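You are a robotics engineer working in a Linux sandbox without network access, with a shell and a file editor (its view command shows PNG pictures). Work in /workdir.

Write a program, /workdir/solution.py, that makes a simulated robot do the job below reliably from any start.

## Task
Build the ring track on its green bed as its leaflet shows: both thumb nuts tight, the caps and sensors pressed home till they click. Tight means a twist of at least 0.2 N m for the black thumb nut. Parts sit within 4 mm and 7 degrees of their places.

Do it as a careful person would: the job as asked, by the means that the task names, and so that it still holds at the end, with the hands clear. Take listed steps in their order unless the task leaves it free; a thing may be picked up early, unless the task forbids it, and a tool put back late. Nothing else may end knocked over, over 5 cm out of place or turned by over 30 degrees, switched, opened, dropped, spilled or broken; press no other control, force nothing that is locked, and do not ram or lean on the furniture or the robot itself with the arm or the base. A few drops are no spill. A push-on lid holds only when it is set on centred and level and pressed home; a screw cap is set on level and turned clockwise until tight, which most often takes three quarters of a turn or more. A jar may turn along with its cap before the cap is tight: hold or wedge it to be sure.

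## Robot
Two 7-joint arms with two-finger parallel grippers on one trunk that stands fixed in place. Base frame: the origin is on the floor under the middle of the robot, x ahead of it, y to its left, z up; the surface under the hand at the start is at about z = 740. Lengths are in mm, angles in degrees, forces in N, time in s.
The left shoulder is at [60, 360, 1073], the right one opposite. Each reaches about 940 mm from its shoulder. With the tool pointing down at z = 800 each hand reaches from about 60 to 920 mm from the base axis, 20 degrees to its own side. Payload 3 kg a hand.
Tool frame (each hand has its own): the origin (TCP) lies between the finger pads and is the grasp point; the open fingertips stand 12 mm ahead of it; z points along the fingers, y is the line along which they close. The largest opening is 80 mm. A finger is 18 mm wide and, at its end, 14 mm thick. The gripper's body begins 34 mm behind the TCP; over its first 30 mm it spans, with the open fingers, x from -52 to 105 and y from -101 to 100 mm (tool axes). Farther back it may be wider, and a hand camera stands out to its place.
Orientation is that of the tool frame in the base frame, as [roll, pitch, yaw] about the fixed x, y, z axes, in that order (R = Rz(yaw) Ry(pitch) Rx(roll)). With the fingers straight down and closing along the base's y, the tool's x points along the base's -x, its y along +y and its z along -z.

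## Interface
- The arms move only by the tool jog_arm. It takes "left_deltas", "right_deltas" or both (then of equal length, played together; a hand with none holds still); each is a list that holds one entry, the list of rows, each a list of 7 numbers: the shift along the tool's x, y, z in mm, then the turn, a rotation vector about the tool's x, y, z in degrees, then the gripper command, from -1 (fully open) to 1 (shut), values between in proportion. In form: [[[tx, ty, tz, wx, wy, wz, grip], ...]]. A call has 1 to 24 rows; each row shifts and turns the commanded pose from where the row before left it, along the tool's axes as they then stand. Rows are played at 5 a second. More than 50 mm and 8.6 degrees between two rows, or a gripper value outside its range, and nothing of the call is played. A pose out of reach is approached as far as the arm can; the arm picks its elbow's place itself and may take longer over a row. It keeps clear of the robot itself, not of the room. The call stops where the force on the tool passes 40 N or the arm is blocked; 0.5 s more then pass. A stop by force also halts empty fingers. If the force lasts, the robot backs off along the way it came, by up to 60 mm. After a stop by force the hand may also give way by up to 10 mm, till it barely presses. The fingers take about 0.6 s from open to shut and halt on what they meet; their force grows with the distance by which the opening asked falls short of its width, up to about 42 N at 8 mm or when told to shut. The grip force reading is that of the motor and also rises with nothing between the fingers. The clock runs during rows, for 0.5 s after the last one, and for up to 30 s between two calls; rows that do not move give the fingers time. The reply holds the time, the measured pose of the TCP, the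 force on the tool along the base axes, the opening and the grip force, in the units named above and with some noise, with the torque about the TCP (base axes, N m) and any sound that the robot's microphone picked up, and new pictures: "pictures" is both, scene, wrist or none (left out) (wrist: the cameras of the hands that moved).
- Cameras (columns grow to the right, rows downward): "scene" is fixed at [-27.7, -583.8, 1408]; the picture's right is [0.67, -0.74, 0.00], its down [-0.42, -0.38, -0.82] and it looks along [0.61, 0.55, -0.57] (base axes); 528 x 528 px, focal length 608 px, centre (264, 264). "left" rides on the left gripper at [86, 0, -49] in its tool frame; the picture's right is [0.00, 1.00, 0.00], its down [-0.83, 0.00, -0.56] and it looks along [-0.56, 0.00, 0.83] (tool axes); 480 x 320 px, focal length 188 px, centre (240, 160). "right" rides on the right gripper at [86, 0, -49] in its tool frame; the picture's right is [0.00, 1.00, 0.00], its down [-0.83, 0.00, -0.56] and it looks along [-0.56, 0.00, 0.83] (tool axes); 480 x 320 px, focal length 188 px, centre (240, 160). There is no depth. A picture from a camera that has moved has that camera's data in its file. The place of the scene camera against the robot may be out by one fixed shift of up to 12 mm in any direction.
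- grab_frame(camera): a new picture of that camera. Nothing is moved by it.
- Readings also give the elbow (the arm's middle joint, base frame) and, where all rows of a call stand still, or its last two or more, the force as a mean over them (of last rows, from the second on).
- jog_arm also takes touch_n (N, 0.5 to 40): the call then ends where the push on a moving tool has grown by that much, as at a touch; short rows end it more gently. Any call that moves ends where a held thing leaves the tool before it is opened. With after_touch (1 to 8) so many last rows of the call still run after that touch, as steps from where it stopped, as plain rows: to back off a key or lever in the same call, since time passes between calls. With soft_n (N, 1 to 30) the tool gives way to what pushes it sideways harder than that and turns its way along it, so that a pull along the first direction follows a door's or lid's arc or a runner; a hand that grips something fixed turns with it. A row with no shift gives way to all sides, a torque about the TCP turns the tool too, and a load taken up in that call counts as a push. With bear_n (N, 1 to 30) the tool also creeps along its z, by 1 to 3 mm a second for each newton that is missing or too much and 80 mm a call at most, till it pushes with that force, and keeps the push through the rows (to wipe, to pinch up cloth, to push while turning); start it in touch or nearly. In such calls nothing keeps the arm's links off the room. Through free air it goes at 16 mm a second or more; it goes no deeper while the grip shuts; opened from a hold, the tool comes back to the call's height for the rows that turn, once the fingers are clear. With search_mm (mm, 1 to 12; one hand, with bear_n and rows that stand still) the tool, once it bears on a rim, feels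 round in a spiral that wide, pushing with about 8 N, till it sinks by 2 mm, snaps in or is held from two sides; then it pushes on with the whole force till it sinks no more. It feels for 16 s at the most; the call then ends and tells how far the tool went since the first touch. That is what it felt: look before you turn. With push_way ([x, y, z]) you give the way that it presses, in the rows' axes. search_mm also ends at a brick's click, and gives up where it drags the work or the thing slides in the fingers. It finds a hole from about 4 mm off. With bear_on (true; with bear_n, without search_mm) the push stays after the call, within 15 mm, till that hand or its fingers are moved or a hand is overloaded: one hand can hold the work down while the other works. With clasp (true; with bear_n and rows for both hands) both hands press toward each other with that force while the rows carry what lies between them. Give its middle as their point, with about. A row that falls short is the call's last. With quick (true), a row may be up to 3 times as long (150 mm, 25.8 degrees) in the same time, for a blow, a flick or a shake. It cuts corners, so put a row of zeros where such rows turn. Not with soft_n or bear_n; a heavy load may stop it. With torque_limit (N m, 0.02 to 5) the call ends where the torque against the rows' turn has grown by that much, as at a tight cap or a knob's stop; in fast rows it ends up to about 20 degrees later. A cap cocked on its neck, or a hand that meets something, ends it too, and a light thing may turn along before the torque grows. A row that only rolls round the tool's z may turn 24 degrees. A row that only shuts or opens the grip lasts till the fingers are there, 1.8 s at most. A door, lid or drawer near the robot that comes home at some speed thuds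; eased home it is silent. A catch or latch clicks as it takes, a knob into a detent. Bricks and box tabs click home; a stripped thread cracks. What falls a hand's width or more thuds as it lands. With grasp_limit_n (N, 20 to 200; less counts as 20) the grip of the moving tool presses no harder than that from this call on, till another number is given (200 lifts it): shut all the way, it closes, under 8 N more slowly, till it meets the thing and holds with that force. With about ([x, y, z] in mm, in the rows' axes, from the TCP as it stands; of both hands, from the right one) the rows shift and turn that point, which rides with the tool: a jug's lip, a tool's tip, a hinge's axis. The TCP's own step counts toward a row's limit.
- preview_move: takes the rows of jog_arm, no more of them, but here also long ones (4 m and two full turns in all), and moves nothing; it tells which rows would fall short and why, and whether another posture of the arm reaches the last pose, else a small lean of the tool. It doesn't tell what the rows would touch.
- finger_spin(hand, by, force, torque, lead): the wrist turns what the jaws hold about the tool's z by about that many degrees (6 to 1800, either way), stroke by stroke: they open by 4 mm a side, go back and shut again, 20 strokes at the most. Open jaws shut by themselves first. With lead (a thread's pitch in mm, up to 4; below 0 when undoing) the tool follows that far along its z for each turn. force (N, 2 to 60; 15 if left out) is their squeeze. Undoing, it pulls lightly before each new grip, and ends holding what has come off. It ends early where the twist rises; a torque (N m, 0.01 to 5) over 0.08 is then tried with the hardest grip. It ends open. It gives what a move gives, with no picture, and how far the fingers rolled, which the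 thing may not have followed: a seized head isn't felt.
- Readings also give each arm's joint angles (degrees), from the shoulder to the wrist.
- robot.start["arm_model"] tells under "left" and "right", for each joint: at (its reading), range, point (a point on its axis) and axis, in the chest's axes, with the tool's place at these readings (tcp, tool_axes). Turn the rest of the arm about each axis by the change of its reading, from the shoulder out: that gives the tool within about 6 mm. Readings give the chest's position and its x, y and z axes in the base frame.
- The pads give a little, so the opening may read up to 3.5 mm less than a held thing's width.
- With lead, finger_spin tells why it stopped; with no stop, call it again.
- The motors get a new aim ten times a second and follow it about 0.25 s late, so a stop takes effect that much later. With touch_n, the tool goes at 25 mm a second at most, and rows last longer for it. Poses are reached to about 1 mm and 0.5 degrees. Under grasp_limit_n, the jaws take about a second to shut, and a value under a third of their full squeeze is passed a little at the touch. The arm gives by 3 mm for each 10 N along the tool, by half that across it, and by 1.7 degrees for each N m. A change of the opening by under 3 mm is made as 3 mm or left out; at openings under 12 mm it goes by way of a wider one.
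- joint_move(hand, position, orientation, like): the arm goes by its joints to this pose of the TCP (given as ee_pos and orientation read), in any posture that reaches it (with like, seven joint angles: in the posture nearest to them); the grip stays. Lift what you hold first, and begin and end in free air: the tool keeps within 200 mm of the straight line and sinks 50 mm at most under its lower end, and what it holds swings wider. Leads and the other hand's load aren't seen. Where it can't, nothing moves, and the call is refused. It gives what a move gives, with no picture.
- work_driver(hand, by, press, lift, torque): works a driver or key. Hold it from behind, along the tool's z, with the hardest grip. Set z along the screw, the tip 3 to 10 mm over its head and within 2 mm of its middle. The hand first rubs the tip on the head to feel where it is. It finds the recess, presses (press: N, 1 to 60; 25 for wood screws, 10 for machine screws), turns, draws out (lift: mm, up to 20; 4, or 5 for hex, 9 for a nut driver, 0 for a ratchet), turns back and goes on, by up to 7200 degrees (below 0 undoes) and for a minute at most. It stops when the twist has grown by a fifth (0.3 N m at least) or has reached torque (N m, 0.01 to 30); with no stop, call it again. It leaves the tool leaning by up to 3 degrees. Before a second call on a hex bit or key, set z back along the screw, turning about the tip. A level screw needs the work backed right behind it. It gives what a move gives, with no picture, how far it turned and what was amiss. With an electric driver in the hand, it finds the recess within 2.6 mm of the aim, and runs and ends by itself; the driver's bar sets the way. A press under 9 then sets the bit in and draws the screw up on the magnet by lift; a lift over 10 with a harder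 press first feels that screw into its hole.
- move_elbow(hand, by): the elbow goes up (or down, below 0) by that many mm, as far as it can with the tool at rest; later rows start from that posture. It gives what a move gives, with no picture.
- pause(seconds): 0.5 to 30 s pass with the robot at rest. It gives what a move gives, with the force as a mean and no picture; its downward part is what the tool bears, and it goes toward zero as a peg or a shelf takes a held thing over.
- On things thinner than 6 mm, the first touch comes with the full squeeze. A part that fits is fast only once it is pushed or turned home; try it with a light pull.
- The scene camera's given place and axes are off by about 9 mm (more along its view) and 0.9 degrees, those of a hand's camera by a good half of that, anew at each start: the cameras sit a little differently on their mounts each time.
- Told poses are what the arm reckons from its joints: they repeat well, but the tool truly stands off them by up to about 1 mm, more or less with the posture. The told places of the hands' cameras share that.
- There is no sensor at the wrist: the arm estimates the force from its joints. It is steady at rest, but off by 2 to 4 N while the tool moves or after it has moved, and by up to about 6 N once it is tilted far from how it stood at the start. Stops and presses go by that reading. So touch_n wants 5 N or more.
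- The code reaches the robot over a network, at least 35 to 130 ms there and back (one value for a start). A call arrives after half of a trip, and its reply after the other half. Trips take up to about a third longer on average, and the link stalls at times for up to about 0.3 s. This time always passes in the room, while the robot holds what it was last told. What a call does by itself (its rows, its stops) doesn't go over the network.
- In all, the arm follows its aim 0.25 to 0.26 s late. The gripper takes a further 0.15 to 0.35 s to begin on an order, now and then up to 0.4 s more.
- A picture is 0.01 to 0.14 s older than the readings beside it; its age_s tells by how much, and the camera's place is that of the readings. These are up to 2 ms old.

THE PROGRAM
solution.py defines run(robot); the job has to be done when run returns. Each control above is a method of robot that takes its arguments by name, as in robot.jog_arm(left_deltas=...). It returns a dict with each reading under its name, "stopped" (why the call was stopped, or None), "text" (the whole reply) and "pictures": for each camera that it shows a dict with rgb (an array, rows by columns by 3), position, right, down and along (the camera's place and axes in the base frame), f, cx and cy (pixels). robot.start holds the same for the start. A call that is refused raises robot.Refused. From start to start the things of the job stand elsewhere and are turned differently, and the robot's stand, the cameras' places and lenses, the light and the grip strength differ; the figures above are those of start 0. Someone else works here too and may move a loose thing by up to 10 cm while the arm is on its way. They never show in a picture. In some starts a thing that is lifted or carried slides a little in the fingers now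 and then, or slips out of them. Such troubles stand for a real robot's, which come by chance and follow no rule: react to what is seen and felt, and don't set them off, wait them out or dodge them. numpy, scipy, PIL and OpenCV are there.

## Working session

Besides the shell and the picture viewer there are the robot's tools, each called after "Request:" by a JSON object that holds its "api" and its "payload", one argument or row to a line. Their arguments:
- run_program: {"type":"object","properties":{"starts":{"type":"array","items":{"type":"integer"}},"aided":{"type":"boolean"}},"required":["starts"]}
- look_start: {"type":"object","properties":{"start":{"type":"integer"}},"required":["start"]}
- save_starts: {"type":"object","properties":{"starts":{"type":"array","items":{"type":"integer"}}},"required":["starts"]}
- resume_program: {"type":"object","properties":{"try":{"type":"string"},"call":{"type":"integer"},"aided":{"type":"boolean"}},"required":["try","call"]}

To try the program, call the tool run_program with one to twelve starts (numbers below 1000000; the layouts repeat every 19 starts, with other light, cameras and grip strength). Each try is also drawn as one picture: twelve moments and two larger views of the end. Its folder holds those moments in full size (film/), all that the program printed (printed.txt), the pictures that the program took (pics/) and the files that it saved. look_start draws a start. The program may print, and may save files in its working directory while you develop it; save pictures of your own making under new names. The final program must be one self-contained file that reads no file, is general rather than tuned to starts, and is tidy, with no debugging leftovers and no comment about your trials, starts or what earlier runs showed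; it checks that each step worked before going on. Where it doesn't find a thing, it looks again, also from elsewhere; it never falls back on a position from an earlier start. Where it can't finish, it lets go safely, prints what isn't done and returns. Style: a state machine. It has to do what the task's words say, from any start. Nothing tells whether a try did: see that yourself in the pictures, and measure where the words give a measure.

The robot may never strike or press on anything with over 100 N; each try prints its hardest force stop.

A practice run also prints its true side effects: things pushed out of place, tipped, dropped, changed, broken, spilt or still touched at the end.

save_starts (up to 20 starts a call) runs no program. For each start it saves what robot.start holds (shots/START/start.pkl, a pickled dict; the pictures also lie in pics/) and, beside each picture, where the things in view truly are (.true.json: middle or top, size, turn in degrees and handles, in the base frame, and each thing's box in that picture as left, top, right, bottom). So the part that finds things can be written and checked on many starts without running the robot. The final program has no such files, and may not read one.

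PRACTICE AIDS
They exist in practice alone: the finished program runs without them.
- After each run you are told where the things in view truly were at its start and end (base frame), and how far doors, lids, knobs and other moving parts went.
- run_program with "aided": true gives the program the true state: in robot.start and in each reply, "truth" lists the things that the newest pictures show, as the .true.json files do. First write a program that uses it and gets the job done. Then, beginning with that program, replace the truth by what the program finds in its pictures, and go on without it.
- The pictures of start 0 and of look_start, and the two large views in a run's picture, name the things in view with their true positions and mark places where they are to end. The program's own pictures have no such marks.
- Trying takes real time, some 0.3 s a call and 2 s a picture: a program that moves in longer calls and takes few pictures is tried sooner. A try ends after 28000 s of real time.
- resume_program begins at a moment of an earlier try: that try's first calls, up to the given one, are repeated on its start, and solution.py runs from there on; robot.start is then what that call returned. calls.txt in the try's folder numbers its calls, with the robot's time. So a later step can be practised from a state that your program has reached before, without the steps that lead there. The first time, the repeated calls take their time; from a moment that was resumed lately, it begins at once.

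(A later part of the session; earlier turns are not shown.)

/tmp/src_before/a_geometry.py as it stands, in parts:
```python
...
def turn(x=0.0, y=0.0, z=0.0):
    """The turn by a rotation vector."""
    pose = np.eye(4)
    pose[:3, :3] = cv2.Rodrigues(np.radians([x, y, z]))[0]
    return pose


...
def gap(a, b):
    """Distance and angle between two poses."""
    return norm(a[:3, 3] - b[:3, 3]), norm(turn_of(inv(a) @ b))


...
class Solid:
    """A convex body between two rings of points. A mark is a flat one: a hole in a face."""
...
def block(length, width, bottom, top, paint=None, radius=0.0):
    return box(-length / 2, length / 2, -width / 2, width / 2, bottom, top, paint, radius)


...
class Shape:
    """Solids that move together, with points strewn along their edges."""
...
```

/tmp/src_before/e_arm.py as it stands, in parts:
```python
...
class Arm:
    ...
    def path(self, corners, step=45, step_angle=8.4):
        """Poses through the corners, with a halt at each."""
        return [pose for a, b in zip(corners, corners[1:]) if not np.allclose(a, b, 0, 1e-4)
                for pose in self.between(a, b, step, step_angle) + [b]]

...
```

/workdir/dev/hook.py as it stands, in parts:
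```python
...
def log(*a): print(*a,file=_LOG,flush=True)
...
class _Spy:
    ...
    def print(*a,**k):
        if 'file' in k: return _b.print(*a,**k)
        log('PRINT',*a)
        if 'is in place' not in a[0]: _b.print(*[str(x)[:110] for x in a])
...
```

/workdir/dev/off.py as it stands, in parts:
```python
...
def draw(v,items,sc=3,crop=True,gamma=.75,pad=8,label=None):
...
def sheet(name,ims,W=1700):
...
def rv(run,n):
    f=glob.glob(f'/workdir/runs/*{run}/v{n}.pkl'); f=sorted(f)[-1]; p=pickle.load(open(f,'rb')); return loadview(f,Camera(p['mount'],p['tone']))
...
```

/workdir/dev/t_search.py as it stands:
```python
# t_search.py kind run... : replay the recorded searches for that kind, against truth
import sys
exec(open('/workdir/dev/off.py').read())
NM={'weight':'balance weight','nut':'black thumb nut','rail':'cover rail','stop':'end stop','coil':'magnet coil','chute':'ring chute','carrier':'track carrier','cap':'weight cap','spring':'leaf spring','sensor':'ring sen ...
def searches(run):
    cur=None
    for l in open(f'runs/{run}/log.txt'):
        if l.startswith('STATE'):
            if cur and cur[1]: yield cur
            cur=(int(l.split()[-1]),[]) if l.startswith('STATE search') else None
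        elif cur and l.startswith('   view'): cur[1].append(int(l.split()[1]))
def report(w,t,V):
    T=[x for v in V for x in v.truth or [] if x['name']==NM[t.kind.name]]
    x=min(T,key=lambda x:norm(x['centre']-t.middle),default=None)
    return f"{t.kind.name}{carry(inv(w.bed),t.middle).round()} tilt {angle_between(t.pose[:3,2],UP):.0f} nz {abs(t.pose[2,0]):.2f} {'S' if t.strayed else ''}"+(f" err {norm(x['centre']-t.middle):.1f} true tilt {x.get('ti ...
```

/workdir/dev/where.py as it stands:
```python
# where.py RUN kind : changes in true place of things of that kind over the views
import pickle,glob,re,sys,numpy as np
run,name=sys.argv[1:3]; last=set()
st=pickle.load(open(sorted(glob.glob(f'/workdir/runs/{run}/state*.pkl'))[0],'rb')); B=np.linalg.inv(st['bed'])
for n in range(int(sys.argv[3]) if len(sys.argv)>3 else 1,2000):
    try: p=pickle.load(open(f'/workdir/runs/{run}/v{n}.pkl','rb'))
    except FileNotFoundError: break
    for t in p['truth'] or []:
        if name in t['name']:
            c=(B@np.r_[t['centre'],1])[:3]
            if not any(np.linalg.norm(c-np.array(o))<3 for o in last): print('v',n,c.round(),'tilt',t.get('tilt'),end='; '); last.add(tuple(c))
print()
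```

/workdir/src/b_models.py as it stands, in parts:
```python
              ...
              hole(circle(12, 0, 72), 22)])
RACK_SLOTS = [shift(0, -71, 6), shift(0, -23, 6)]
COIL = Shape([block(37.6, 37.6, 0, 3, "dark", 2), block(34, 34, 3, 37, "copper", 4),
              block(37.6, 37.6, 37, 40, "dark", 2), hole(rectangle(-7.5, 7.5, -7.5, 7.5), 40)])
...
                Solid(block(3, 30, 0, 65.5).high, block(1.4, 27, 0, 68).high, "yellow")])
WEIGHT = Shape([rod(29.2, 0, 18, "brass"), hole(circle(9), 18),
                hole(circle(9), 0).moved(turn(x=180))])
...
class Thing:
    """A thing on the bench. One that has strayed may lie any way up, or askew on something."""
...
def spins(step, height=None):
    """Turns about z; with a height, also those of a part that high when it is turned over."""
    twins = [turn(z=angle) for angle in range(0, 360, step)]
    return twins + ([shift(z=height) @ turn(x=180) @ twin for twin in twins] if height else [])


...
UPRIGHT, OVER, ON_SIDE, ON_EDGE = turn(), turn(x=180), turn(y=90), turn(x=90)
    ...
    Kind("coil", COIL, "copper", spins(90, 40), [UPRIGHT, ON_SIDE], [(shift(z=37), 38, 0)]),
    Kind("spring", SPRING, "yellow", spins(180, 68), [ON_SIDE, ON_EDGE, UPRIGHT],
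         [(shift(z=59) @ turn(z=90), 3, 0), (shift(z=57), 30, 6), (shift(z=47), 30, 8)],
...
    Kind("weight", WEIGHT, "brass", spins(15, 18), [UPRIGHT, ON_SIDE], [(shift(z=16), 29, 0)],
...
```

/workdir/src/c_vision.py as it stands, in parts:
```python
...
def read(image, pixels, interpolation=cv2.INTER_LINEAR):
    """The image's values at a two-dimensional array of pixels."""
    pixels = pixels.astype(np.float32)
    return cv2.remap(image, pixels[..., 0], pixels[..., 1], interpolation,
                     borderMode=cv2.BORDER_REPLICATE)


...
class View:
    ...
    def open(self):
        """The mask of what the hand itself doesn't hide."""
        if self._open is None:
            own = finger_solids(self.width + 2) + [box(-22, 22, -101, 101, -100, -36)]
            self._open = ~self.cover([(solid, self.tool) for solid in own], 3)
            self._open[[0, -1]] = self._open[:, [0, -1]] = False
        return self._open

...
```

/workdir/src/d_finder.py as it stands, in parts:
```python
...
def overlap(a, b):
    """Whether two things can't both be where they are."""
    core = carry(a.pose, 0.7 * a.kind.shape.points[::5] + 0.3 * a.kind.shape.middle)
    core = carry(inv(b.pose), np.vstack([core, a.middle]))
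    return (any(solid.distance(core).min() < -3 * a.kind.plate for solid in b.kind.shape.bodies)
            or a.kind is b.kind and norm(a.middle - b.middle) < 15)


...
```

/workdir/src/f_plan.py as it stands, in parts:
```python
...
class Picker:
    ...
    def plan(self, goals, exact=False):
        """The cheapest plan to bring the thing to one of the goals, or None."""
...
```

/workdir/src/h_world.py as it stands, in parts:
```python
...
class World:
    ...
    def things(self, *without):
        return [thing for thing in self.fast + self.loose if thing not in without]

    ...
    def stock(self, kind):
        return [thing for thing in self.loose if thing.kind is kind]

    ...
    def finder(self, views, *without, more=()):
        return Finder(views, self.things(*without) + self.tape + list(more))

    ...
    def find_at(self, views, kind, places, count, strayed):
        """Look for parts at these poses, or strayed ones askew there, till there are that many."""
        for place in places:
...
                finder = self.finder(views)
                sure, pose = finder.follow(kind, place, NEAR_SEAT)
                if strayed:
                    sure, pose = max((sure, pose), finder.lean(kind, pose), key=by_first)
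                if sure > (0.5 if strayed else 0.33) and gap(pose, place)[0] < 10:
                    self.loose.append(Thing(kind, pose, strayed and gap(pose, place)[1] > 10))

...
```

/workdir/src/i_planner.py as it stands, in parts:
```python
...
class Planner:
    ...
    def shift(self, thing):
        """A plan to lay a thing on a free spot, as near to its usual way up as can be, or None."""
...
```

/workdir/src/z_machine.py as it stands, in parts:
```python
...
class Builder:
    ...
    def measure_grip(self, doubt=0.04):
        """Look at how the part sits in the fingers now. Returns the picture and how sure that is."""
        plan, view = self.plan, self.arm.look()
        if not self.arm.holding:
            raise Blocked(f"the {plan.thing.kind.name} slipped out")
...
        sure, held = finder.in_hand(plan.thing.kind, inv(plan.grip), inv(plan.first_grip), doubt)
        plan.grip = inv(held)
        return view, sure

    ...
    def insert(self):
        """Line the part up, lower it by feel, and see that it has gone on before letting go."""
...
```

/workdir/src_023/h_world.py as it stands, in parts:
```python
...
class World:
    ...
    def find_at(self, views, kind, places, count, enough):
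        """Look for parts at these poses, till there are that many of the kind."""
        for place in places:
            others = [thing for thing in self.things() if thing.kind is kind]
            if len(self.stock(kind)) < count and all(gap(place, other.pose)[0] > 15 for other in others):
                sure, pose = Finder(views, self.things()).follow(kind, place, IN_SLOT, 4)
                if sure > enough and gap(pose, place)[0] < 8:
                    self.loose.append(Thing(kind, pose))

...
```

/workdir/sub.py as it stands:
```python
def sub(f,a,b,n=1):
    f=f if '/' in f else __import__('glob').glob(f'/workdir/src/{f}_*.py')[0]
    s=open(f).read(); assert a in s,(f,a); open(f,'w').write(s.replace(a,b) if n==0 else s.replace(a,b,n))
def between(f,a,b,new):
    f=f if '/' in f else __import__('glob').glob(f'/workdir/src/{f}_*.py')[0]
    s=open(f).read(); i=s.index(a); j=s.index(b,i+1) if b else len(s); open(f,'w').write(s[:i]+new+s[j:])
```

View /workdir/v/a.png

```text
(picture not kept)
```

```bash
cd /workdir && cat > /tmp/e.py <<'E'
import sys,re; sys.path.insert(0,'/workdir')
from sub import *
between('b','SPRING = Shape(','WEIGHT = ','''SPRING = Shape([Solid(block(1.4, 27, 0, 1).low, block(3, 30, 0, 2.5).high, "yellow"),
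                block(3, 30, 2.5, 65.5, "yellow"),
                Solid(block(3, 30, 0, 65.5).high, block(1.4, 27, 0, 68).high, "yellow")])
''')
sub('b','spins(180), [ON_SIDE, ON_EDGE','spins(180, 68), [ON_SIDE, ON_EDGE')
sub('b',"""[(shift(z=34), 30, 0), (shift(z=22), 30, 0), (shift(z=10), 30, 0),
          (shift(z=34) @ turn(z=90), 3, 0), (shift(z=34) @ turn(x=90), 68, 3)]),""","""[(shift(z=34), 30, 0), (shift(z=34) @ turn(z=90), 3, 0), (shift(z=34) @ turn(x=90), 68, 3)]),""")
sub('h','''            others = [thing for thing in self.things() if thing.kind is kind]
            if len(self.stock(kind)) < count and all(gap(place, other.pose)[0] > 15 for other in others):
''','''            taken = any(overlap(Thing(kind, place), thing) for thing in self.things() if thing.kind is kind)
            if len(self.stock(kind)) < count and not taken:
''')
E
python /tmp/e.py; ./bd drop=1 kinds=spring until=right_spring; awk '/STATE search left spring call 1[67]/,/STATE search left spring call 195/' runs/033_start153/log.txt | grep -v "#\|view" | cut -c1-150; awk '/found spring.181. -71/,/in place/' runs/033_start153/log.txt | grep -v "view" | cut -c1-190
```

```text
2223 lines
STATE search left spring call 178
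follow spring -0.26 [ 5.  -4.5  1.1  0.   0.5 -0.2]
follow spring -0.15 [ 0.5  0.1  0.   0.1 -1.6  0.1]
found spring[ 310. -160.    1.] tilt90 missing [] clutter 3s
STATE choose left spring call 184
plan spring [177. -70.  40.] final left cost 0.5 leans 2 12 [ 0. -0. 59.]  0s
STATE approach left spring call 186
follow spring 0.28 [-0.2 -0.2 -0.   0.   1.9  0.1]
STATE search left spring call 189
follow spring -0.23 [ 7.7 -4.8  1.3  0.1 -3.1 -0.3]
follow spring 0.44 [ 1.1  0.   0.  -0.1 -1.2 -0.7]
follow spring 0.07 [-0.6 -3.7  0.  -0.   0.2  0.1]
found spring[ 310. -160.    1.] tilt90 missing ['spring'] clutter 4s
STATE search left spring call 195
found spring[181. -71.  40.] tilt5 missing [] clutter 2s
STATE choose left spring call 216
plan spring [181. -71.  40.] final right cost 0.5 leans 5 12 [ 0.  0. 59.]  0s
STATE approach left spring call 218
   #219 jog r t401 [473.1 -93.3 881.6] F [1.8 0.1 0.5] w 17.6
   #220 jog r t402 [472.9 -93.3 880.8] F [ 1.6  1.9 -1.2] w 17.6
   #221 jog r t402 [472.9 -93.3 880.8] F [ 1.7  1.9 -1.2] w 17.6
follow spring 0.69 [-1.1 -0.  -0.  -0.   1.4  0.1]
   #222 jog r t404 [473.2 -93.3 835.4] F [ 1.   1.  -0.5] w 17.6
   #223 jog r t404 [473.1 -93.3 835.5] F [ 1.1  1.  -0.5] w 17.6
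follow spring 0.69 [ 0.3 -0.2 -0.1 -0.  -0.5  0.7]
STATE grasp left spring call 223
   #224 jog r t407 [472.5 -93.5 805.1] F [0.2 2.3 1.1] w 17.6 touch_n=10
   #225 jog r t409 [472.5 -93.1 805.2] F [0.  3.8 0.8] w 3.3
STATE lift left spring call 225
   #226 jog r t410 [473.  -93.4 840.2] F [ 2.2  2.2 -0.8] w 3.1
STATE carry left spring call 226
   #227 jog r t411 [472.9 -93.4 840.1] F [ 2.1  2.1 -0.8] w 3.1
inhand 0.68 [ 0.  -0.1  0.2 -0.5  0.7 -0.3] true [-1. -0. 25.] tilt 6 err [ 1.  0. -0.]
   #228 jog r t414 [543.6 129.4 865.5] F [1.2 0.6 0.6] w 3.1
STATE insert left spring call 228
   #229 jog r t415 [543.7 129.3 865.5] F [1.3 0.6 0.6] w 3.1
inhand 0.64 [ 0.  -0.1 -0.  -0.   0.1 -0.1] true [-1. -0. 26.] tilt 11 err [ 1.  0. -1.]
   #230 jog r t416 [544.2 131.2 852.6] F [0.3 1.5 1.6] w 3.1
   #231 jog r t417 [544.1 131.3 852.6] F [0.3 1.5 1.6] w 3.1
inhand 0.58 [ 0.2  0.1 10.  -0.1  7.1 -0. ] true [-1.  0. 26.] tilt 12 err [ 4. -0.  9.]
base bed 0.67 [ 0.4  0.2  0.  -0.  -0.   0.1]
seat [543.  135.3 831.7] shift [ 0.2 -0.4  0. ]
   #232 jog r t421 [542.9 133.2 843.8] F [1.6 1.8 0.1] w 3.1 touch_n=6 stopped in row 16 (right hand): TOUCH
   #233 jog r t424 [542.9 133.3 843.7] F [-0.7 -0.7  8.5] w 3.1 bear_n=8
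   #234 jog r t440 [543.5 132.1 843. ] F [-0.5  2.5  8.4] w 3.1 bear_n=10 search_mm=3 the right tool went since the first touch: [0.6, -1.3, -0.8]
   #235 jog r t441 [543.5 132.1 843. ] F [0.4 2.4 7.3] w 3.1
inhand 0.59 [  1.    0.2 -11.1   0.5  -7.9   0.3] true [-0. -0. 25.] tilt 14 err [-0.  0. -1.]
   #236 jog r t443 [543.3 124.4 870.2] F [2.5 0.1 0.5] w 3.1
STATE carry left spring call 236
   #237 jog r t444 [543.2 124.5 870.2] F [2.5 0.  0.4] w 3.1
inhand 0.58 [-0.  -0.2  0.1  0.2  0.1 -0. ] true [-0.  0. 25.] tilt 13 err [ 0. -1. -1.]
   #238 jog r t445 [543.8 128.3 860.8] F [1.9 1.9 0.9] w 3.1
STATE insert left spring call 238
   #239 jog r t446 [543.8 128.4 861.2] F [2.  1.9 1.1] w 3.1
inhand 0.67 [-0.  -0.  -0.   0.1  0.1  0. ] true [-0.  1. 25.] tilt 12 err [ 0. -1. -1.]
   #240 jog r t447 [542.9 130.6 849.6] F [1.  3.  0.1] w 3.1
   #241 jog r t448 [543.  130.6 849.6] F [1.1 3.1 0.1] w 3.1
inhand 0.65 [ 0.2  0.  -0.1 -0.  -0.2 -0.2] true [ 0.  0. 25.] tilt 12 err [-0. -0. -1.]
base bed 0.66 [-0.  -0.1 -0.  -0.   0.   0. ]
seat [543.9 137.9 820.9] shift [-0.1  0.  -0. ]
   #242 jog r t452 [544.1 137.7 821.8] F [2.1 0.1 1.9] w 3.1 touch_n=6 stopped in row 18 (right hand): TOUCH
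   #243 jog r t453 [544.1 137.7 821.8] F [ 1.9 -0.1  1.9] w 3.1
inhand 0.64 [ 0.  -0.  -0.  -0.1  0.  -0.2] true [ 0.  0. 25.] tilt 12 err [-0. -0. -1.]
   #244 jog r t454 [544.  137.7 821.8] F [ 1.4 -0.5  1.5] w 12.2
   #245 jog r t456 [544.  128.8 860.5] F [ 0.3  1.4 -2.2] w 12.2
STATE check left spring call 245
   #246 jog r t457 [544.  128.9 860.4] F [ 0.2  1.3 -2.2] w 12.2
   #247 jog r t458 [544.3 128.8 885.2] F [ 1.3  1.5 -1.2] w 60.1
   #248 jog r t458 [544.3 128.8 885. ] F [ 1.2  1.4 -1.2] w 60.1
refine spring 0.65 [-0.3  0.2 -0.2  0.1  0.2  0.3]
   #249 jog r t462 [ 297.1 -429.3 1029.6] F [ 2.6  3.  -1.1] w 60.1
   #250 jog l t465 [545.  209.2 919.9] F [-1.1  0.4  1.1] w 80.0
   #251 jog l t466 [545.  209.3 920. ] F [-1.2  0.3  1.3] w 80.0
   #252 jog l t467 [544.   69.4 919.8] F [-0.1  1.2  1.1] w 80.0
   #253 jog l t468 [544.2  69.8 919.9] F [0.2 1.3 0.8] w 80.0
refine spring 0.76 [ 0.3 -0.1 -0.2  0.  -0.2 -0.2]
PRINT The left spring is in place.
```

```bash
cd /workdir && cat > /tmp/e.py <<'E'
import sys,re; sys.path.insert(0,'/workdir')
from sub import *
sub('b','RACK_SLOTS = [shift(0, -71, 6), shift(0, -23, 6)]','RACK_SLOTS = [shift(0, y, 6) @ turn(y=tilt) for tilt in (0, 5, -5) for y in (-71, -23)]')
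sub('z','''        finder = self.world.finder([view], plan.thing)
''','''        finder, doubt = self.world.finder([view], plan.thing), doubt + 0.08 * plan.edge_on
''')
E
python /tmp/e.py; ./bd drop=1 kinds=spring until=right_spring
```

```text
2223 lines
```

Request:
{"api": "run_program", "payload": {
  "starts": [145,151,152,154,155,156],
  "aided": true
}}

```text
start 145: the program ran to its end; ended at 266 s after 173 calls; force stops 0; side effects: none; picture: runs/034_start145/film.png
truly, at the start (base frame, mm): leaf spring middle [524.0, -136.0, 780.0], turned -90.0 degrees; leaf spring middle [572.0, -140.0, 780.0], turned -90.0 degrees; magnet coil middle [429.0, -130.0, 760.0], turned -126.0 degrees; balance weight middle [447.0, -200.0, 749.0], turned 101.0 degrees; balance weight middle [691.0, 45.0, 749.0], turned 176.0 degrees; track carrier middle [482.0, 14.0, 768.0], turned -76.0 degrees; ring chute middle [495.0, 251.0, 750.0], turned -148.0 degrees; cover rail middle [648.0, 291.0, 744.0], turned -84.0 degrees; end stop middle [544.0, -312.0, 747.0], turned 52.0 degrees; weight cap middle [737.0, -199.0, 746.0], turned -25.0 degrees; weight cap middle [720.0, -260.0, 746.0], turned -144.0 degrees; black thumb nut middle [724.0, -103.0, 749.0], turned 161.0 degrees; black thumb nut middle [670.0, -97.0, 749.0], turned 37.0 degrees; ring sensor middle [503.0, -238.0, 748.0], turned -170.0 degrees; ring sensor middle [455.0, -280.0, 748.0], turned -178.0 degrees; bending roller middle [459.0, -377.0, 747.0], turned -90.0 degrees
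truly, at the end (base frame, mm): leaf spring middle [594.0, -13.0, 797.0], turned -90.0 degrees; leaf spring middle [594.0, 93.0, 797.0], turned -90.0 degrees; magnet coil middle [594.0, 40.0, 780.0], turned -90.0 degrees; balance weight middle [447.0, -200.0, 749.0], turned 101.0 degrees; balance weight middle [691.0, 45.0, 749.0], turned 176.0 degrees; track carrier middle [482.0, 14.0, 768.0], turned -76.0 degrees; ring chute middle [495.0, 251.0, 750.0], turned -148.0 degrees; cover rail middle [648.0, 291.0, 744.0], turned -84.0 degrees; end stop middle [544.0, -312.0, 747.0], turned 52.0 degrees; weight cap middle [737.0, -199.0, 746.0], turned -25.0 degrees; weight cap middle [720.0, -260.0, 746.0], turned -144.0 degrees; black thumb nut middle [724.0, -103.0, 749.0], turned 161.0 degrees; black thumb nut middle [670.0, -97.0, 749.0], turned 37.0 degrees; ring sensor middle [503.0, -238.0, 748.0], turned -170.0 degrees; ring sensor middle [455.0, -280.0, 748.0], turned -178.0 degrees; ring track leaflet middle [856.0, 40.0, 873.0], turned -90.0 degrees
carry: injected drop
carry: injected drop

start 151: the program ran to its end; ended at 482 s after 279 calls; force stops 0; side effects: none; picture: runs/034_start151/film.png
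truly, at the start (base frame, mm): leaf spring middle [474.0, -186.0, 780.0], turned -90.0 degrees; leaf spring middle [522.0, -190.0, 780.0], turned -90.0 degrees; magnet coil middle [400.0, -233.0, 760.0], turned 7.0 degrees; balance weight middle [434.0, -19.0, 749.0], turned -131.0 degrees; balance weight middle [584.0, -233.0, 749.0], turned 54.0 degrees; track carrier middle [414.0, 71.0, 768.0], turned 168.0 degrees; ring chute middle [453.0, 185.0, 750.0], turned -2.0 degrees; cover rail middle [525.0, 304.0, 744.0], turned 5.0 degrees; end stop middle [665.0, -339.0, 747.0], turned -87.0 degrees; weight cap middle [382.0, -2.0, 746.0], turned -77.0 degrees; weight cap middle [477.0, -382.0, 746.0], turned 99.0 degrees; black thumb nut middle [458.0, -231.0, 749.0], turned -104.0 degrees; black thumb nut middle [522.0, -351.0, 749.0], turned 34.0 degrees; ring sensor middle [574.0, 122.0, 748.0], turned 98.0 degrees; ring sensor middle [412.0, -325.0, 748.0], turned -18.0 degrees; ring track leaflet middle [806.0, -10.0, 873.0], turned -90.0 degrees
truly, at the end (base frame, mm): leaf spring middle [544.0, 43.0, 797.0], turned -90.0 degrees; leaf spring middle [544.0, -63.0, 797.0], turned 90.0 degrees; magnet coil middle [544.0, -10.0, 780.0], turned 90.0 degrees; balance weight middle [434.0, -19.0, 749.0], turned -131.0 degrees; balance weight middle [584.0, -233.0, 749.0], turned 54.0 degrees; track carrier middle [414.0, 71.0, 768.0], turned 168.0 degrees; ring chute middle [453.0, 185.0, 750.0], turned -2.0 degrees; cover rail middle [525.0, 304.0, 744.0], turned 5.0 degrees; end stop middle [665.0, -339.0, 747.0], turned -87.0 degrees; weight cap middle [382.0, -2.0, 746.0], turned -77.0 degrees; weight cap middle [477.0, -382.0, 746.0], turned 99.0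 degrees; black thumb nut middle [458.0, -231.0, 749.0], turned -104.0 degrees; black thumb nut middle [522.0, -351.0, 749.0], turned 34.0 degrees; ring sensor middle [574.0, 122.0, 748.0], turned 98.0 degrees; ring sensor middle [412.0, -325.0, 748.0], turned -18.0 degrees; ring track leaflet middle [806.0, -10.0, 873.0], turned -90.0 degrees
carry: injected drop
carry: injected drop

start 152: the program ran to its end; ended at 419 s after 248 calls; force stops 0; side effects: none; picture: runs/034_start152/film.png
truly, at the start (base frame, mm): leaf spring middle [524.0, -186.0, 780.0], turned -90.0 degrees; leaf spring middle [572.0, -190.0, 780.0], turned -90.0 degrees; magnet coil middle [689.0, -99.0, 760.0], turned 20.0 degrees; balance weight middle [433.0, -54.0, 749.0], turned -80.0 degrees; balance weight middle [570.0, -248.0, 749.0], turned -41.0 degrees; track carrier middle [707.0, 65.0, 768.0], turned -91.0 degrees; ring chute middle [643.0, 246.0, 750.0], turned -2.0 degrees; cover rail middle [464.0, 234.0, 744.0], turned -72.0 degrees; end stop middle [500.0, -336.0, 747.0], turned -7.0 degrees; weight cap middle [648.0, -326.0, 746.0], turned 102.0 degrees; weight cap middle [696.0, -298.0, 746.0], turned -16.0 degrees; black thumb nut middle [491.0, -278.0, 749.0], turned 117.0 degrees; black thumb nut middle [571.0, -384.0, 749.0], turned -147.0 degrees; ring sensor middle [703.0, -363.0, 748.0], turned -128.0 degrees; ring sensor middle [658.0, 39.0, 748.0], turned -63.0 degrees; bending roller middle [459.0, -427.0, 747.0], turned -90.0 degrees
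truly, at the end (base frame, mm): leaf spring middle [594.0, 43.0, 797.0], turned -90.0 degrees; leaf spring middle [594.0, -63.0, 797.0], turned -90.0 degrees; magnet coil middle [594.0, -10.0, 780.0], turned 90.0 degrees; balance weight middle [433.0, -54.0, 749.0], turned -80.0 degrees; balance weight middle [570.0, -248.0, 749.0], turned -41.0 degrees; track carrier middle [707.0, 65.0, 768.0], turned -91.0 degrees; ring chute middle [643.0, 246.0, 750.0], turned -2.0 degrees; cover rail middle [464.0, 234.0, 744.0], turned -72.0 degrees; end stop middle [500.0, -336.0, 747.0], turned -7.0 degrees; weight cap middle [648.0, -326.0, 746.0], turned 102.0 degrees; weight cap middle [696.0, -298.0, 746.0], turned -16.0 degrees; black thumb nut middle [491.0, -278.0, 749.0], turned 117.0 degrees; black thumb nut middle [571.0, -384.0, 749.0], turned -147.0 degrees; ring sensor middle [703.0, -363.0, 748.0], turned -128.0 degrees; ring sensor middle [454.0, 55.0, 748.0], turned 79.0 degrees; ring track leaflet middle [859.0, -13.0, 873.0], turned -91.0 degrees
carry: injected drop
lift: the right arm was stopped: stopped in row 4 (right hand): the held thing left the tool; the commanded po
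carry: injected drop

start 154: the program ran to its end; ended at 282 s after 168 calls; force stops 0; side effects: none; picture: runs/034_start154/film.png
truly, at the start (base frame, mm): leaf spring middle [424.0, -36.0, 780.0], turned -90.0 degrees; leaf spring middle [472.0, -40.0, 780.0], turned -90.0 degrees; magnet coil middle [591.0, 55.0, 760.0], turned 154.0 degrees; balance weight middle [468.0, -103.0, 749.0], turned -162.0 degrees; balance weight middle [351.0, -117.0, 749.0], turned -76.0 degrees; track carrier middle [588.0, 296.0, 768.0], turned -61.0 degrees; ring chute middle [370.0, 118.0, 750.0], turned -123.0 degrees; cover rail middle [414.0, 350.0, 744.0], turned -157.0 degrees; end stop middle [573.0, -127.0, 747.0], turned -47.0 degrees; weight cap middle [552.0, -210.0, 746.0], turned -27.0 degrees; weight cap middle [417.0, -118.0, 746.0], turned 87.0 degrees; black thumb nut middle [701.0, -196.0, 749.0], turned 11.0 degrees; black thumb nut middle [429.0, -182.0, 749.0], turned -172.0 degrees; ring sensor middle [301.0, -168.0, 748.0], turned 49.0 degrees; ring sensor middle [375.0, -216.0, 748.0], turned 27.0 degrees; wire former middle [534.0, -326.0, 751.0], turned -90.0 degrees
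truly, at the end (base frame, mm): leaf spring middle [494.0, 87.0, 797.0], turned -90.0 degrees; magnet coil middle [494.0, 140.0, 780.0], turned -180.0 degrees; balance weight middle [468.0, -103.0, 749.0], turned -162.0 degrees; balance weight middle [351.0, -117.0, 749.0], turned -76.0 degrees; ring chute middle [370.0, 118.0, 750.0], turned -123.0 degrees; end stop middle [573.0, -127.0, 747.0], turned -47.0 degrees; weight cap middle [552.0, -210.0, 746.0], turned -27.0 degrees; weight cap middle [417.0, -118.0, 746.0], turned 87.0 degrees; black thumb nut middle [701.0, -196.0, 749.0], turned 11.0 degrees; black thumb nut middle [429.0, -182.0, 749.0], turned -172.0 degrees; ring sensor middle [301.0, -168.0, 748.0], turned 49.0 degrees; ring sensor middle [375.0, -216.0, 748.0], turned 27.0 degrees; ring track leaflet middle [756.0, 140.0, 873.0], turned -90.0 degrees; thrust washer middle [359.0, -414.0, 744.0], turned -90.0 degrees; wire clamp middle [359.0, -337.0, 748.0], turned -90.0 degrees; star nut middle [429.0, -332.0, 749.0], turned -90.0 degrees
carry: injected drop
carry: injected drop

start 155: the program ran to its end; ended at 368 s after 203 calls; force stops 0; side effects: none; picture: runs/034_start155/film.png
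truly, at the start (base frame, mm): leaf spring middle [574.0, -36.0, 780.0], turned -90.0 degrees; leaf spring middle [622.0, -40.0, 780.0], turned -90.0 degrees; magnet coil middle [759.0, -169.0, 760.0], turned 155.0 degrees; balance weight middle [726.0, 111.0, 749.0], turned -153.0 degrees; balance weight middle [480.0, 33.0, 749.0], turned -176.0 degrees; track carrier middle [565.0, 293.0, 768.0], turned 1.0 degrees; ring chute middle [680.0, 387.0, 750.0], turned 1.0 degrees; cover rail middle [660.0, 464.0, 744.0], turned -3.0 degrees; end stop middle [575.0, -187.0, 747.0], turned -60.0 degrees; weight cap middle [537.0, 188.0, 746.0], turned 162.0 degrees; weight cap middle [516.0, -28.0, 746.0], turned -109.0 degrees; black thumb nut middle [758.0, 8.0, 749.0], turned -160.0 degrees; black thumb nut middle [633.0, -112.0, 749.0], turned -27.0 degrees; ring sensor middle [742.0, 201.0, 748.0], turned -71.0 degrees; ring sensor middle [699.0, -215.0, 748.0], turned 44.0 degrees; roller cap middle [579.0, -267.0, 746.0], turned -90.0 degrees
truly, at the end (base frame, mm): leaf spring middle [644.0, 87.0, 797.0], turned 90.0 degrees; magnet coil middle [644.0, 140.0, 780.0], turned -180.0 degrees; balance weight middle [726.0, 111.0, 749.0], turned -153.0 degrees; balance weight middle [480.0, 33.0, 749.0], turned -176.0 degrees; track carrier middle [565.0, 293.0, 768.0], turned 1.0 degrees; ring chute middle [680.0, 387.0, 750.0], turned 1.0 degrees; cover rail middle [660.0, 464.0, 744.0], turned -3.0 degrees; end stop middle [575.0, -187.0, 747.0], turned -60.0 degrees; weight cap middle [537.0, 188.0, 746.0], turned 162.0 degrees; weight cap middle [516.0, -28.0, 746.0], turned -109.0 degrees; black thumb nut middle [758.0, 8.0, 749.0], turned -160.0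 degrees; black thumb nut middle [633.0, -112.0, 749.0], turned -27.0 degrees; ring sensor middle [699.0, -215.0, 748.0], turned 44.0 degrees; ring track leaflet middle [906.0, 140.0, 873.0], turned -90.0 degrees; thrust washer middle [509.0, -414.0, 744.0], turned -90.0 degrees; wire clamp middle [509.0, -337.0, 748.0], turned -90.0 degrees
carry: injected drop
carry: injected drop

start 156: the program ran to its end; ended at 625 s after 328 calls; force stops 0; side effects: none; picture: runs/034_start156/film.png
truly, at the start (base frame, mm): leaf spring middle [574.0, -36.0, 780.0], turned -90.0 degrees; leaf spring middle [622.0, -40.0, 780.0], turned -90.0 degrees; magnet coil middle [835.0, -129.0, 760.0], turned 67.0 degrees; balance weight middle [563.0, 67.0, 749.0], turned -178.0 degrees; balance weight middle [621.0, -135.0, 749.0], turned -97.0 degrees; track carrier middle [508.0, 239.0, 768.0], turned -126.0 degrees; ring chute middle [639.0, 372.0, 750.0], turned -5.0 degrees; cover rail middle [625.0, 459.0, 744.0], turned -5.0 degrees; end stop middle [487.0, 45.0, 747.0], turned 141.0 degrees; weight cap middle [634.0, -84.0, 746.0], turned 28.0 degrees; weight cap middle [485.0, -88.0, 746.0], turned -113.0 degrees; black thumb nut middle [719.0, 88.0, 749.0], turned -15.0 degrees; black thumb nut middle [690.0, -2.0, 749.0], turned 32.0 degrees; ring sensor middle [511.0, 135.0, 748.0], turned -56.0 degrees; ring sensor middle [723.0, 144.0, 748.0], turned 75.0 degrees; roller cap middle [579.0, -267.0, 746.0], turned -90.0 degrees
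truly, at the end (base frame, mm): leaf spring middle [644.0, 193.0, 797.0], turned -90.0 degrees; leaf spring middle [607.0, -76.0, 742.0], turned 14.0 degrees; magnet coil middle [644.0, 140.0, 780.0], turned 90.0 degrees; balance weight middle [563.0, 67.0, 749.0], turned -178.0 degrees; balance weight middle [621.0, -135.0, 749.0], turned -97.0 degrees; track carrier middle [508.0, 239.0, 768.0], turned -126.0 degrees; ring chute middle [639.0, 372.0, 750.0], turned -5.0 degrees; cover rail middle [625.0, 459.0, 744.0], turned -5.0 degrees; end stop middle [487.0, 45.0, 747.0], turned 141.0 degrees; weight cap middle [663.0, -88.0, 746.0], turned 3.0 degrees; weight cap middle [485.0, -88.0, 746.0], turned -113.0 degrees; black thumb nut middle [527.0, -181.0, 749.0], turned -44.0 degrees; black thumb nut middle [461.0, 389.0, 749.0], turned 121.0 degrees; ring sensor middle [511.0, 135.0, 748.0], turned -56.0 degrees; ring sensor middle [463.0, 318.0, 748.0], turned -30.0 degrees; ring track leaflet middle [896.0, 189.0, 873.0], turned -89.0 degrees
carry: injected drop
carry: injected drop
Giving up: too many tries to find a way to take the right spring
Not done: right spring, left weight, right weight, left cap, right cap, carrier, chute, rail, left nut, right
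```

```bash
cd /workdir && python dev/brief.py 034; python dev/where.py 034_start156 spring 23; python dev/where.py 034_start156 "weight cap" 23; cat > /tmp/a.py <<'E'
exec(open('/workdir/dev/t_search.py').read())
run='034_start156'; S=list(searches(run)); print([(c,n[0]) for c,n in S])
sheet('a',[draw(rv(run,n),[],1.7,False) for n in S[-1][1][:2]])
E
python /tmp/a.py
```

```text
034_start145 INJECT drop left spring [181 -21 149] | found spring[181 -21 40] tilt5 | INJECT drop right spring [176 -69 100] | found spring[181 -70 41] tilt6 | spins 

034_start151 INJECT drop left spring [181 -22 150] | found spring[173 56 24] tilt86 | spring [173 56 24] ASIDE to [117 -199.4] right cost 17.9 | grasp->search right spring call 132 | found spring[173 56 23] tilt87 | spring [173 56 23] ASIDE to [117 -199.4] right cost 17.4 | grasp->search right spring call 149 | found spring[173 56 24] tilt87 | spring [173 56 24] ASIDE to [83 -140.6] right cost 17.1 | grasp->search right spring call 166 | found spring[173 55 23] tilt82 | spring [173 55 23] ASIDE to [70.6 -153 ] right cost 24.4 | grasp->search right spring call 183 | found spring[185 34 22] tilt90 | spring [185 34 22] ASIDE to [100 -204] right cost 23.5 | found spring[95 -170 1] tilt90 | INJECT drop right spring [74 -69 125] | found spring[72 -91 1] tilt90 | spring [72 -91 1] ASIDE to [100 -204] left cost 13.6 | found spring[100 -169 2] tilt90 | spins 

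034_start152 sensor [-49 64 8] ASIDE to [-51.7 -125.7] right cost 16.0 | found sensor[-65 -140 8] tilt90 | INJECT drop left spring [93 -13 150] | found spring[113 52 1] tilt90 | SLIP @lift left spring call 126 | found spring[179 -70 40] tilt2 | spring [113 52 1] ASIDE to [120.6 -163 ] right cost 21.5 | grasp->search right spring call 173 | found spring[101 64 1] tilt90 | spring [101 64 1] ASIDE to [120.6 -163 ] right cost 21.6 | found spring[150 -180 1] tilt90 | INJECT drop right spring [112 -96 126] | found spring[91 -84 1] tilt90 | spins 

034_start154 INJECT drop left spring [137 -18 149] | found spring[175 -18 24] tilt90 | INJECT drop right spring [126 -9 126] | found spring[148 -134 2] tilt90 | spins 

034_start155 INJECT drop left spring [181 -21 100] | found spring[181 -22 40] tilt5 | INJECT drop right spring [68 0 125] | found spring[61 16 2] tilt90 | choose->search right spring call 151 | found spring[65 6 43] tilt129 | spring [65 6 43] ASIDE to [240.6 -163 ] right cost 23.5 | found spring[269 -178 1] tilt90 | spins 

034_start156 nut [53 75 9] ASIDE to [320 -120] left cost 4.4 | found nut[321 -119 9] tilt0 | nut [143 46 9] ASIDE to [-250 -180] left cost 8.6 | found nut[-250 -181 9] tilt0 | sensor [-3 80 8] ASIDE to [-165.7 -188.2] left cost 12.6 | found sensor[-179 -180 8] tilt90 | INJECT drop left spring [181 -23 150] | found spring[147 -11 18] tilt112 | spring [147 -11 18] ASIDE to [243 -60.6] left cost 19.8 | grasp->search left spring call 182 | found spring[145 10 17] tilt113 | spring [145 10 17] ASIDE to [277 -119.4] left cost 17.0 | grasp->search left spring call 199 | found spring[123 51 1] tilt90 | spring [123 51 1] ASIDE to [243 -60.6] left cost 29.3 | found spring[261 -91 1] tilt90 | INJECT drop right spring [217 -82 87] | found spring[222 -57 2] tilt90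 | spring [222 -57 2] ASIDE to [243 -60.6] right cost 29.1 | grasp->search right spring call 291 | found spring[217 -38 1] tilt90 | choose->search right spring call 297 | found spring[216 -38 1] tilt90 | spring [216 -38 1] ASIDE to [277 -119.4] left cost 19.8 | grasp->search right spring call 313 | found spring[216 -38 1] tilt86 | choose->search right spring call 320 | found spring[217 -38 1] tilt89 | Giving up: too many tries to find a way to take the right spring @choose right spring call 326 | Not done: right spring, left weight, right weight, left cap, right cap, carrier, chute, rail,  @finish right spring call 326 | spins 

v 23 [176. -71.  40.] tilt 3; v 23 [180. -23.  40.] tilt 3; v 54 [180. -23.  76.] tilt 3; v 55 [145. -10.  18.] tilt 116; v 60 [144.   9.  18.] tilt 115; v 65 [122.  51.   2.] tilt 90; v 70 [176. -72.  75.] tilt 2; v 71 [-43.   1. 101.] tilt 12; v 72 [-46.   1.  89.] tilt 12; v 73 [-53.   1.  57.] tilt 12; v 80 [123.  51.  36.] tilt 90; v 81 [260. -89.  31.] tilt 91; v 82 [260. -90.   2.] tilt 90; v 87 [260. -90.  36.] tilt 90; v 88 [222. -56.   2.] tilt 90; v 93 [216. -38.   2.] tilt 90; 
v 23 [224. -11.   6.] tilt 0; v 23 [ 227. -160.    6.] tilt 0; v 93 [228.  17.   6.] tilt 0; 
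[(66, 27), (90, 34), (114, 41), (163, 55), (182, 60), (199, 65), (248, 82), (272, 88), (291, 93), (297, 96), (313, 101), (320, 104)]
```

View /workdir/v/a.png

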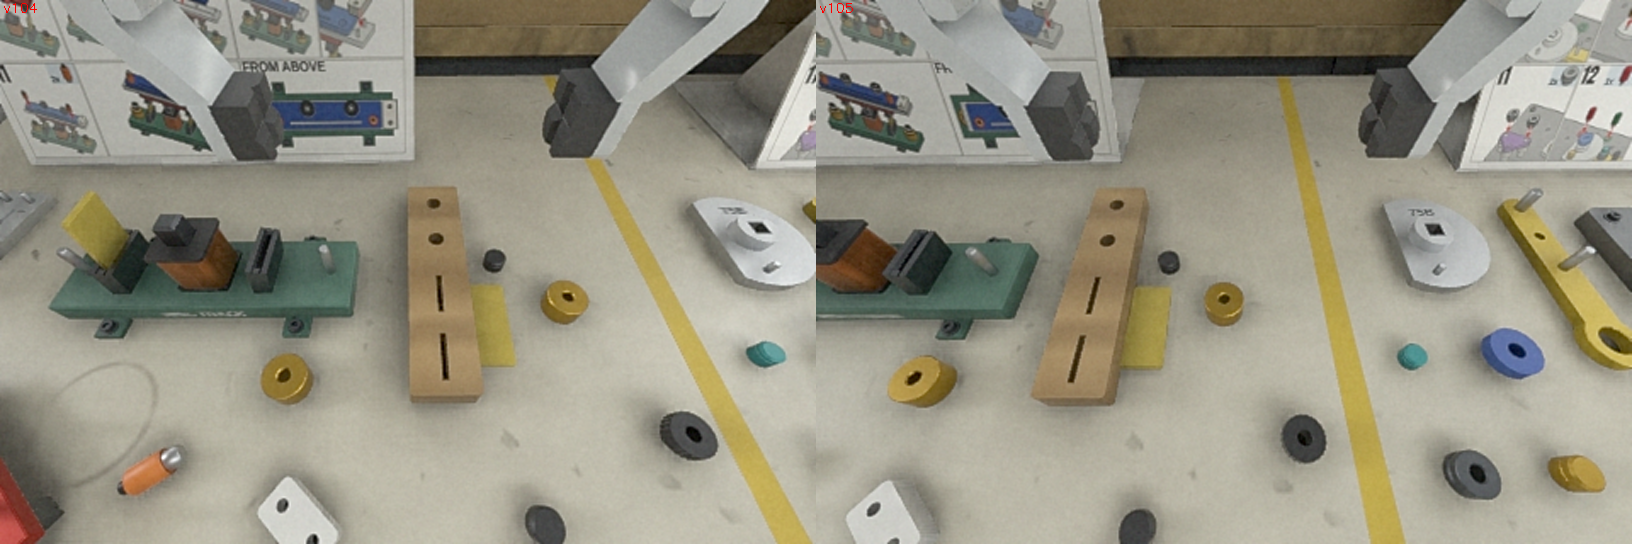

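```bash
cd /workdir && cat > dev/grasps.py <<'E'
# failed grasps of runs, with the plan before
import sys,glob,re
for d in sorted(sum((glob.glob(f'/workdir/runs/{a}*') for a in sys.argv[1:]),[])):
    L=open(d+'/log.txt').read().split('\n'); plan=''
    for i,l in enumerate(L):
        if l.startswith('plan'): plan=l
        if l.startswith('STATE grasp'):
            j=next(j for j in range(i+1,len(L)) if L[j].startswith('STATE'))
            if not L[j].startswith('STATE lift'):
                print(re.sub(' +',' ',d[-8:]+' '+plan+'\n'+'\n'.join(x[:125] for x in L[i+1:min(i+3,j-1)])))
E
python dev/grasps.py 034
```

```text
start151 plan spring [173. 56. 24.] ASIDE to [ 117. -199.4] right cost 17.9 leans 1 5 [-13.6 0.2 35. ] 11s
 #129 jog r t206 [ 597.4 -182.6 778.2] F [ 0.1 -0.7 -0.1] w 44.0 touch_n=10
 #130 jog r t208 [ 597.4 -182.6 778.2] F [ 0. -0.8 0. ] w 0.0
start151 plan spring [173. 56. 23.] ASIDE to [ 117. -199.4] right cost 17.4 leans 2 5 [-14.3 0. 34.7] 13s
 #146 jog r t244 [ 599.7 -182.8 779.1] F [-0.4 -0.1 0.8] w 44.0 touch_n=10
 #147 jog r t246 [ 599.7 -182.8 779.2] F [-0.3 0.1 0.9] w 0.0
start151 plan spring [173. 56. 24.] ASIDE to [ 83. -140.6] right cost 17.1 leans 2 5 [14.4 -0.3 33.2] 13s
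 #163 jog r t283 [ 600.1 -182.7 779. ] F [-1.1 -0.4 0.1] w 44.0 touch_n=10
 #164 jog r t284 [ 600.1 -182.7 779.1] F [-1. -0.2 -0.1] w 0.0
start151 plan spring [173. 55. 23.] ASIDE to [ 70.6 -153. ] right cost 24.4 leans 8 0 [13.5 -6.5 35.8] 7s
 #180 jog r t317 [ 600.9 -177.1 773.4] F [-0.5 1.3 0.5] w 80.1 touch_n=6
 #181 jog r t319 [ 597.6 -166.6 774.5] F [-6.2 18.9 -0.4] w 28.9
start152 plan spring [113. 52. 1.] ASIDE to [ 120.6 -163. ] right cost 21.5 leans 0 0 [12. -0. 34.] 2s
 #170 jog r t283 [ 646.7 -124. 752.3] F [-0.1 0.1 -1.1] w 79.8 touch_n=6 stopped in row 21 (right hand): TOUCH
 #171 jog r t285 [ 652.9 -128.1 753.9] F [13.5 -4.5 -0.8] w 41.8
start156 plan spring [147. -11. 18.] ASIDE to [243. -60.6] left cost 19.8 leans 9 20 [-10.4 -1.8 52.8] 7s
 #179 jog l t328 [642. 14.4 761.5] F [-0.7 -0.9 2.3] w 50.0 touch_n=10 stopped in row 10 (left hand): TOUCH
 #180 jog l t329 [642.2 14.9 763.5] F [-1.1 1.8 5.5] w 0.0
start156 plan spring [145. 10. 17.] ASIDE to [ 277. -119.4] left cost 17.0 leans 26 0 [13.1 9.3 27.6] 7s
 #196 jog l t363 [658.1 -6.9 775.1] F [ 0.4 -1.3 2.5] w 79.9 touch_n=10
 #197 jog l t365 [659.3 -5.8 775.9] F [ 1.4 -0.1 3.7] w 0.0
start156 plan spring [222. -57. 2.] ASIDE to [243. -60.6] right cost 29.1 leans 0 0 [12. 0. 63.] 3s
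 #288 jog r t522 [559.5 -85.5 752.8] F [0.4 0.1 1.2] w 56.7 touch_n=6 stopped in row 19 (right hand): TOUCH
 #289 jog r t523 [559.8 -88.2 753. ] F [ 1. -6.7 1.4] w 0.0
start156 plan spring [216. -38. 1.] ASIDE to [ 277. -119.4] left cost 19.8 leans 0 0 [-12. 0. 34.] 2s
 #312 jog l t572 [604.6 -76. 765.2] F [-0.5 0.6 1.2] w 79.9 touch_n=6 stopped in row 14 (left hand): TOUCH
```

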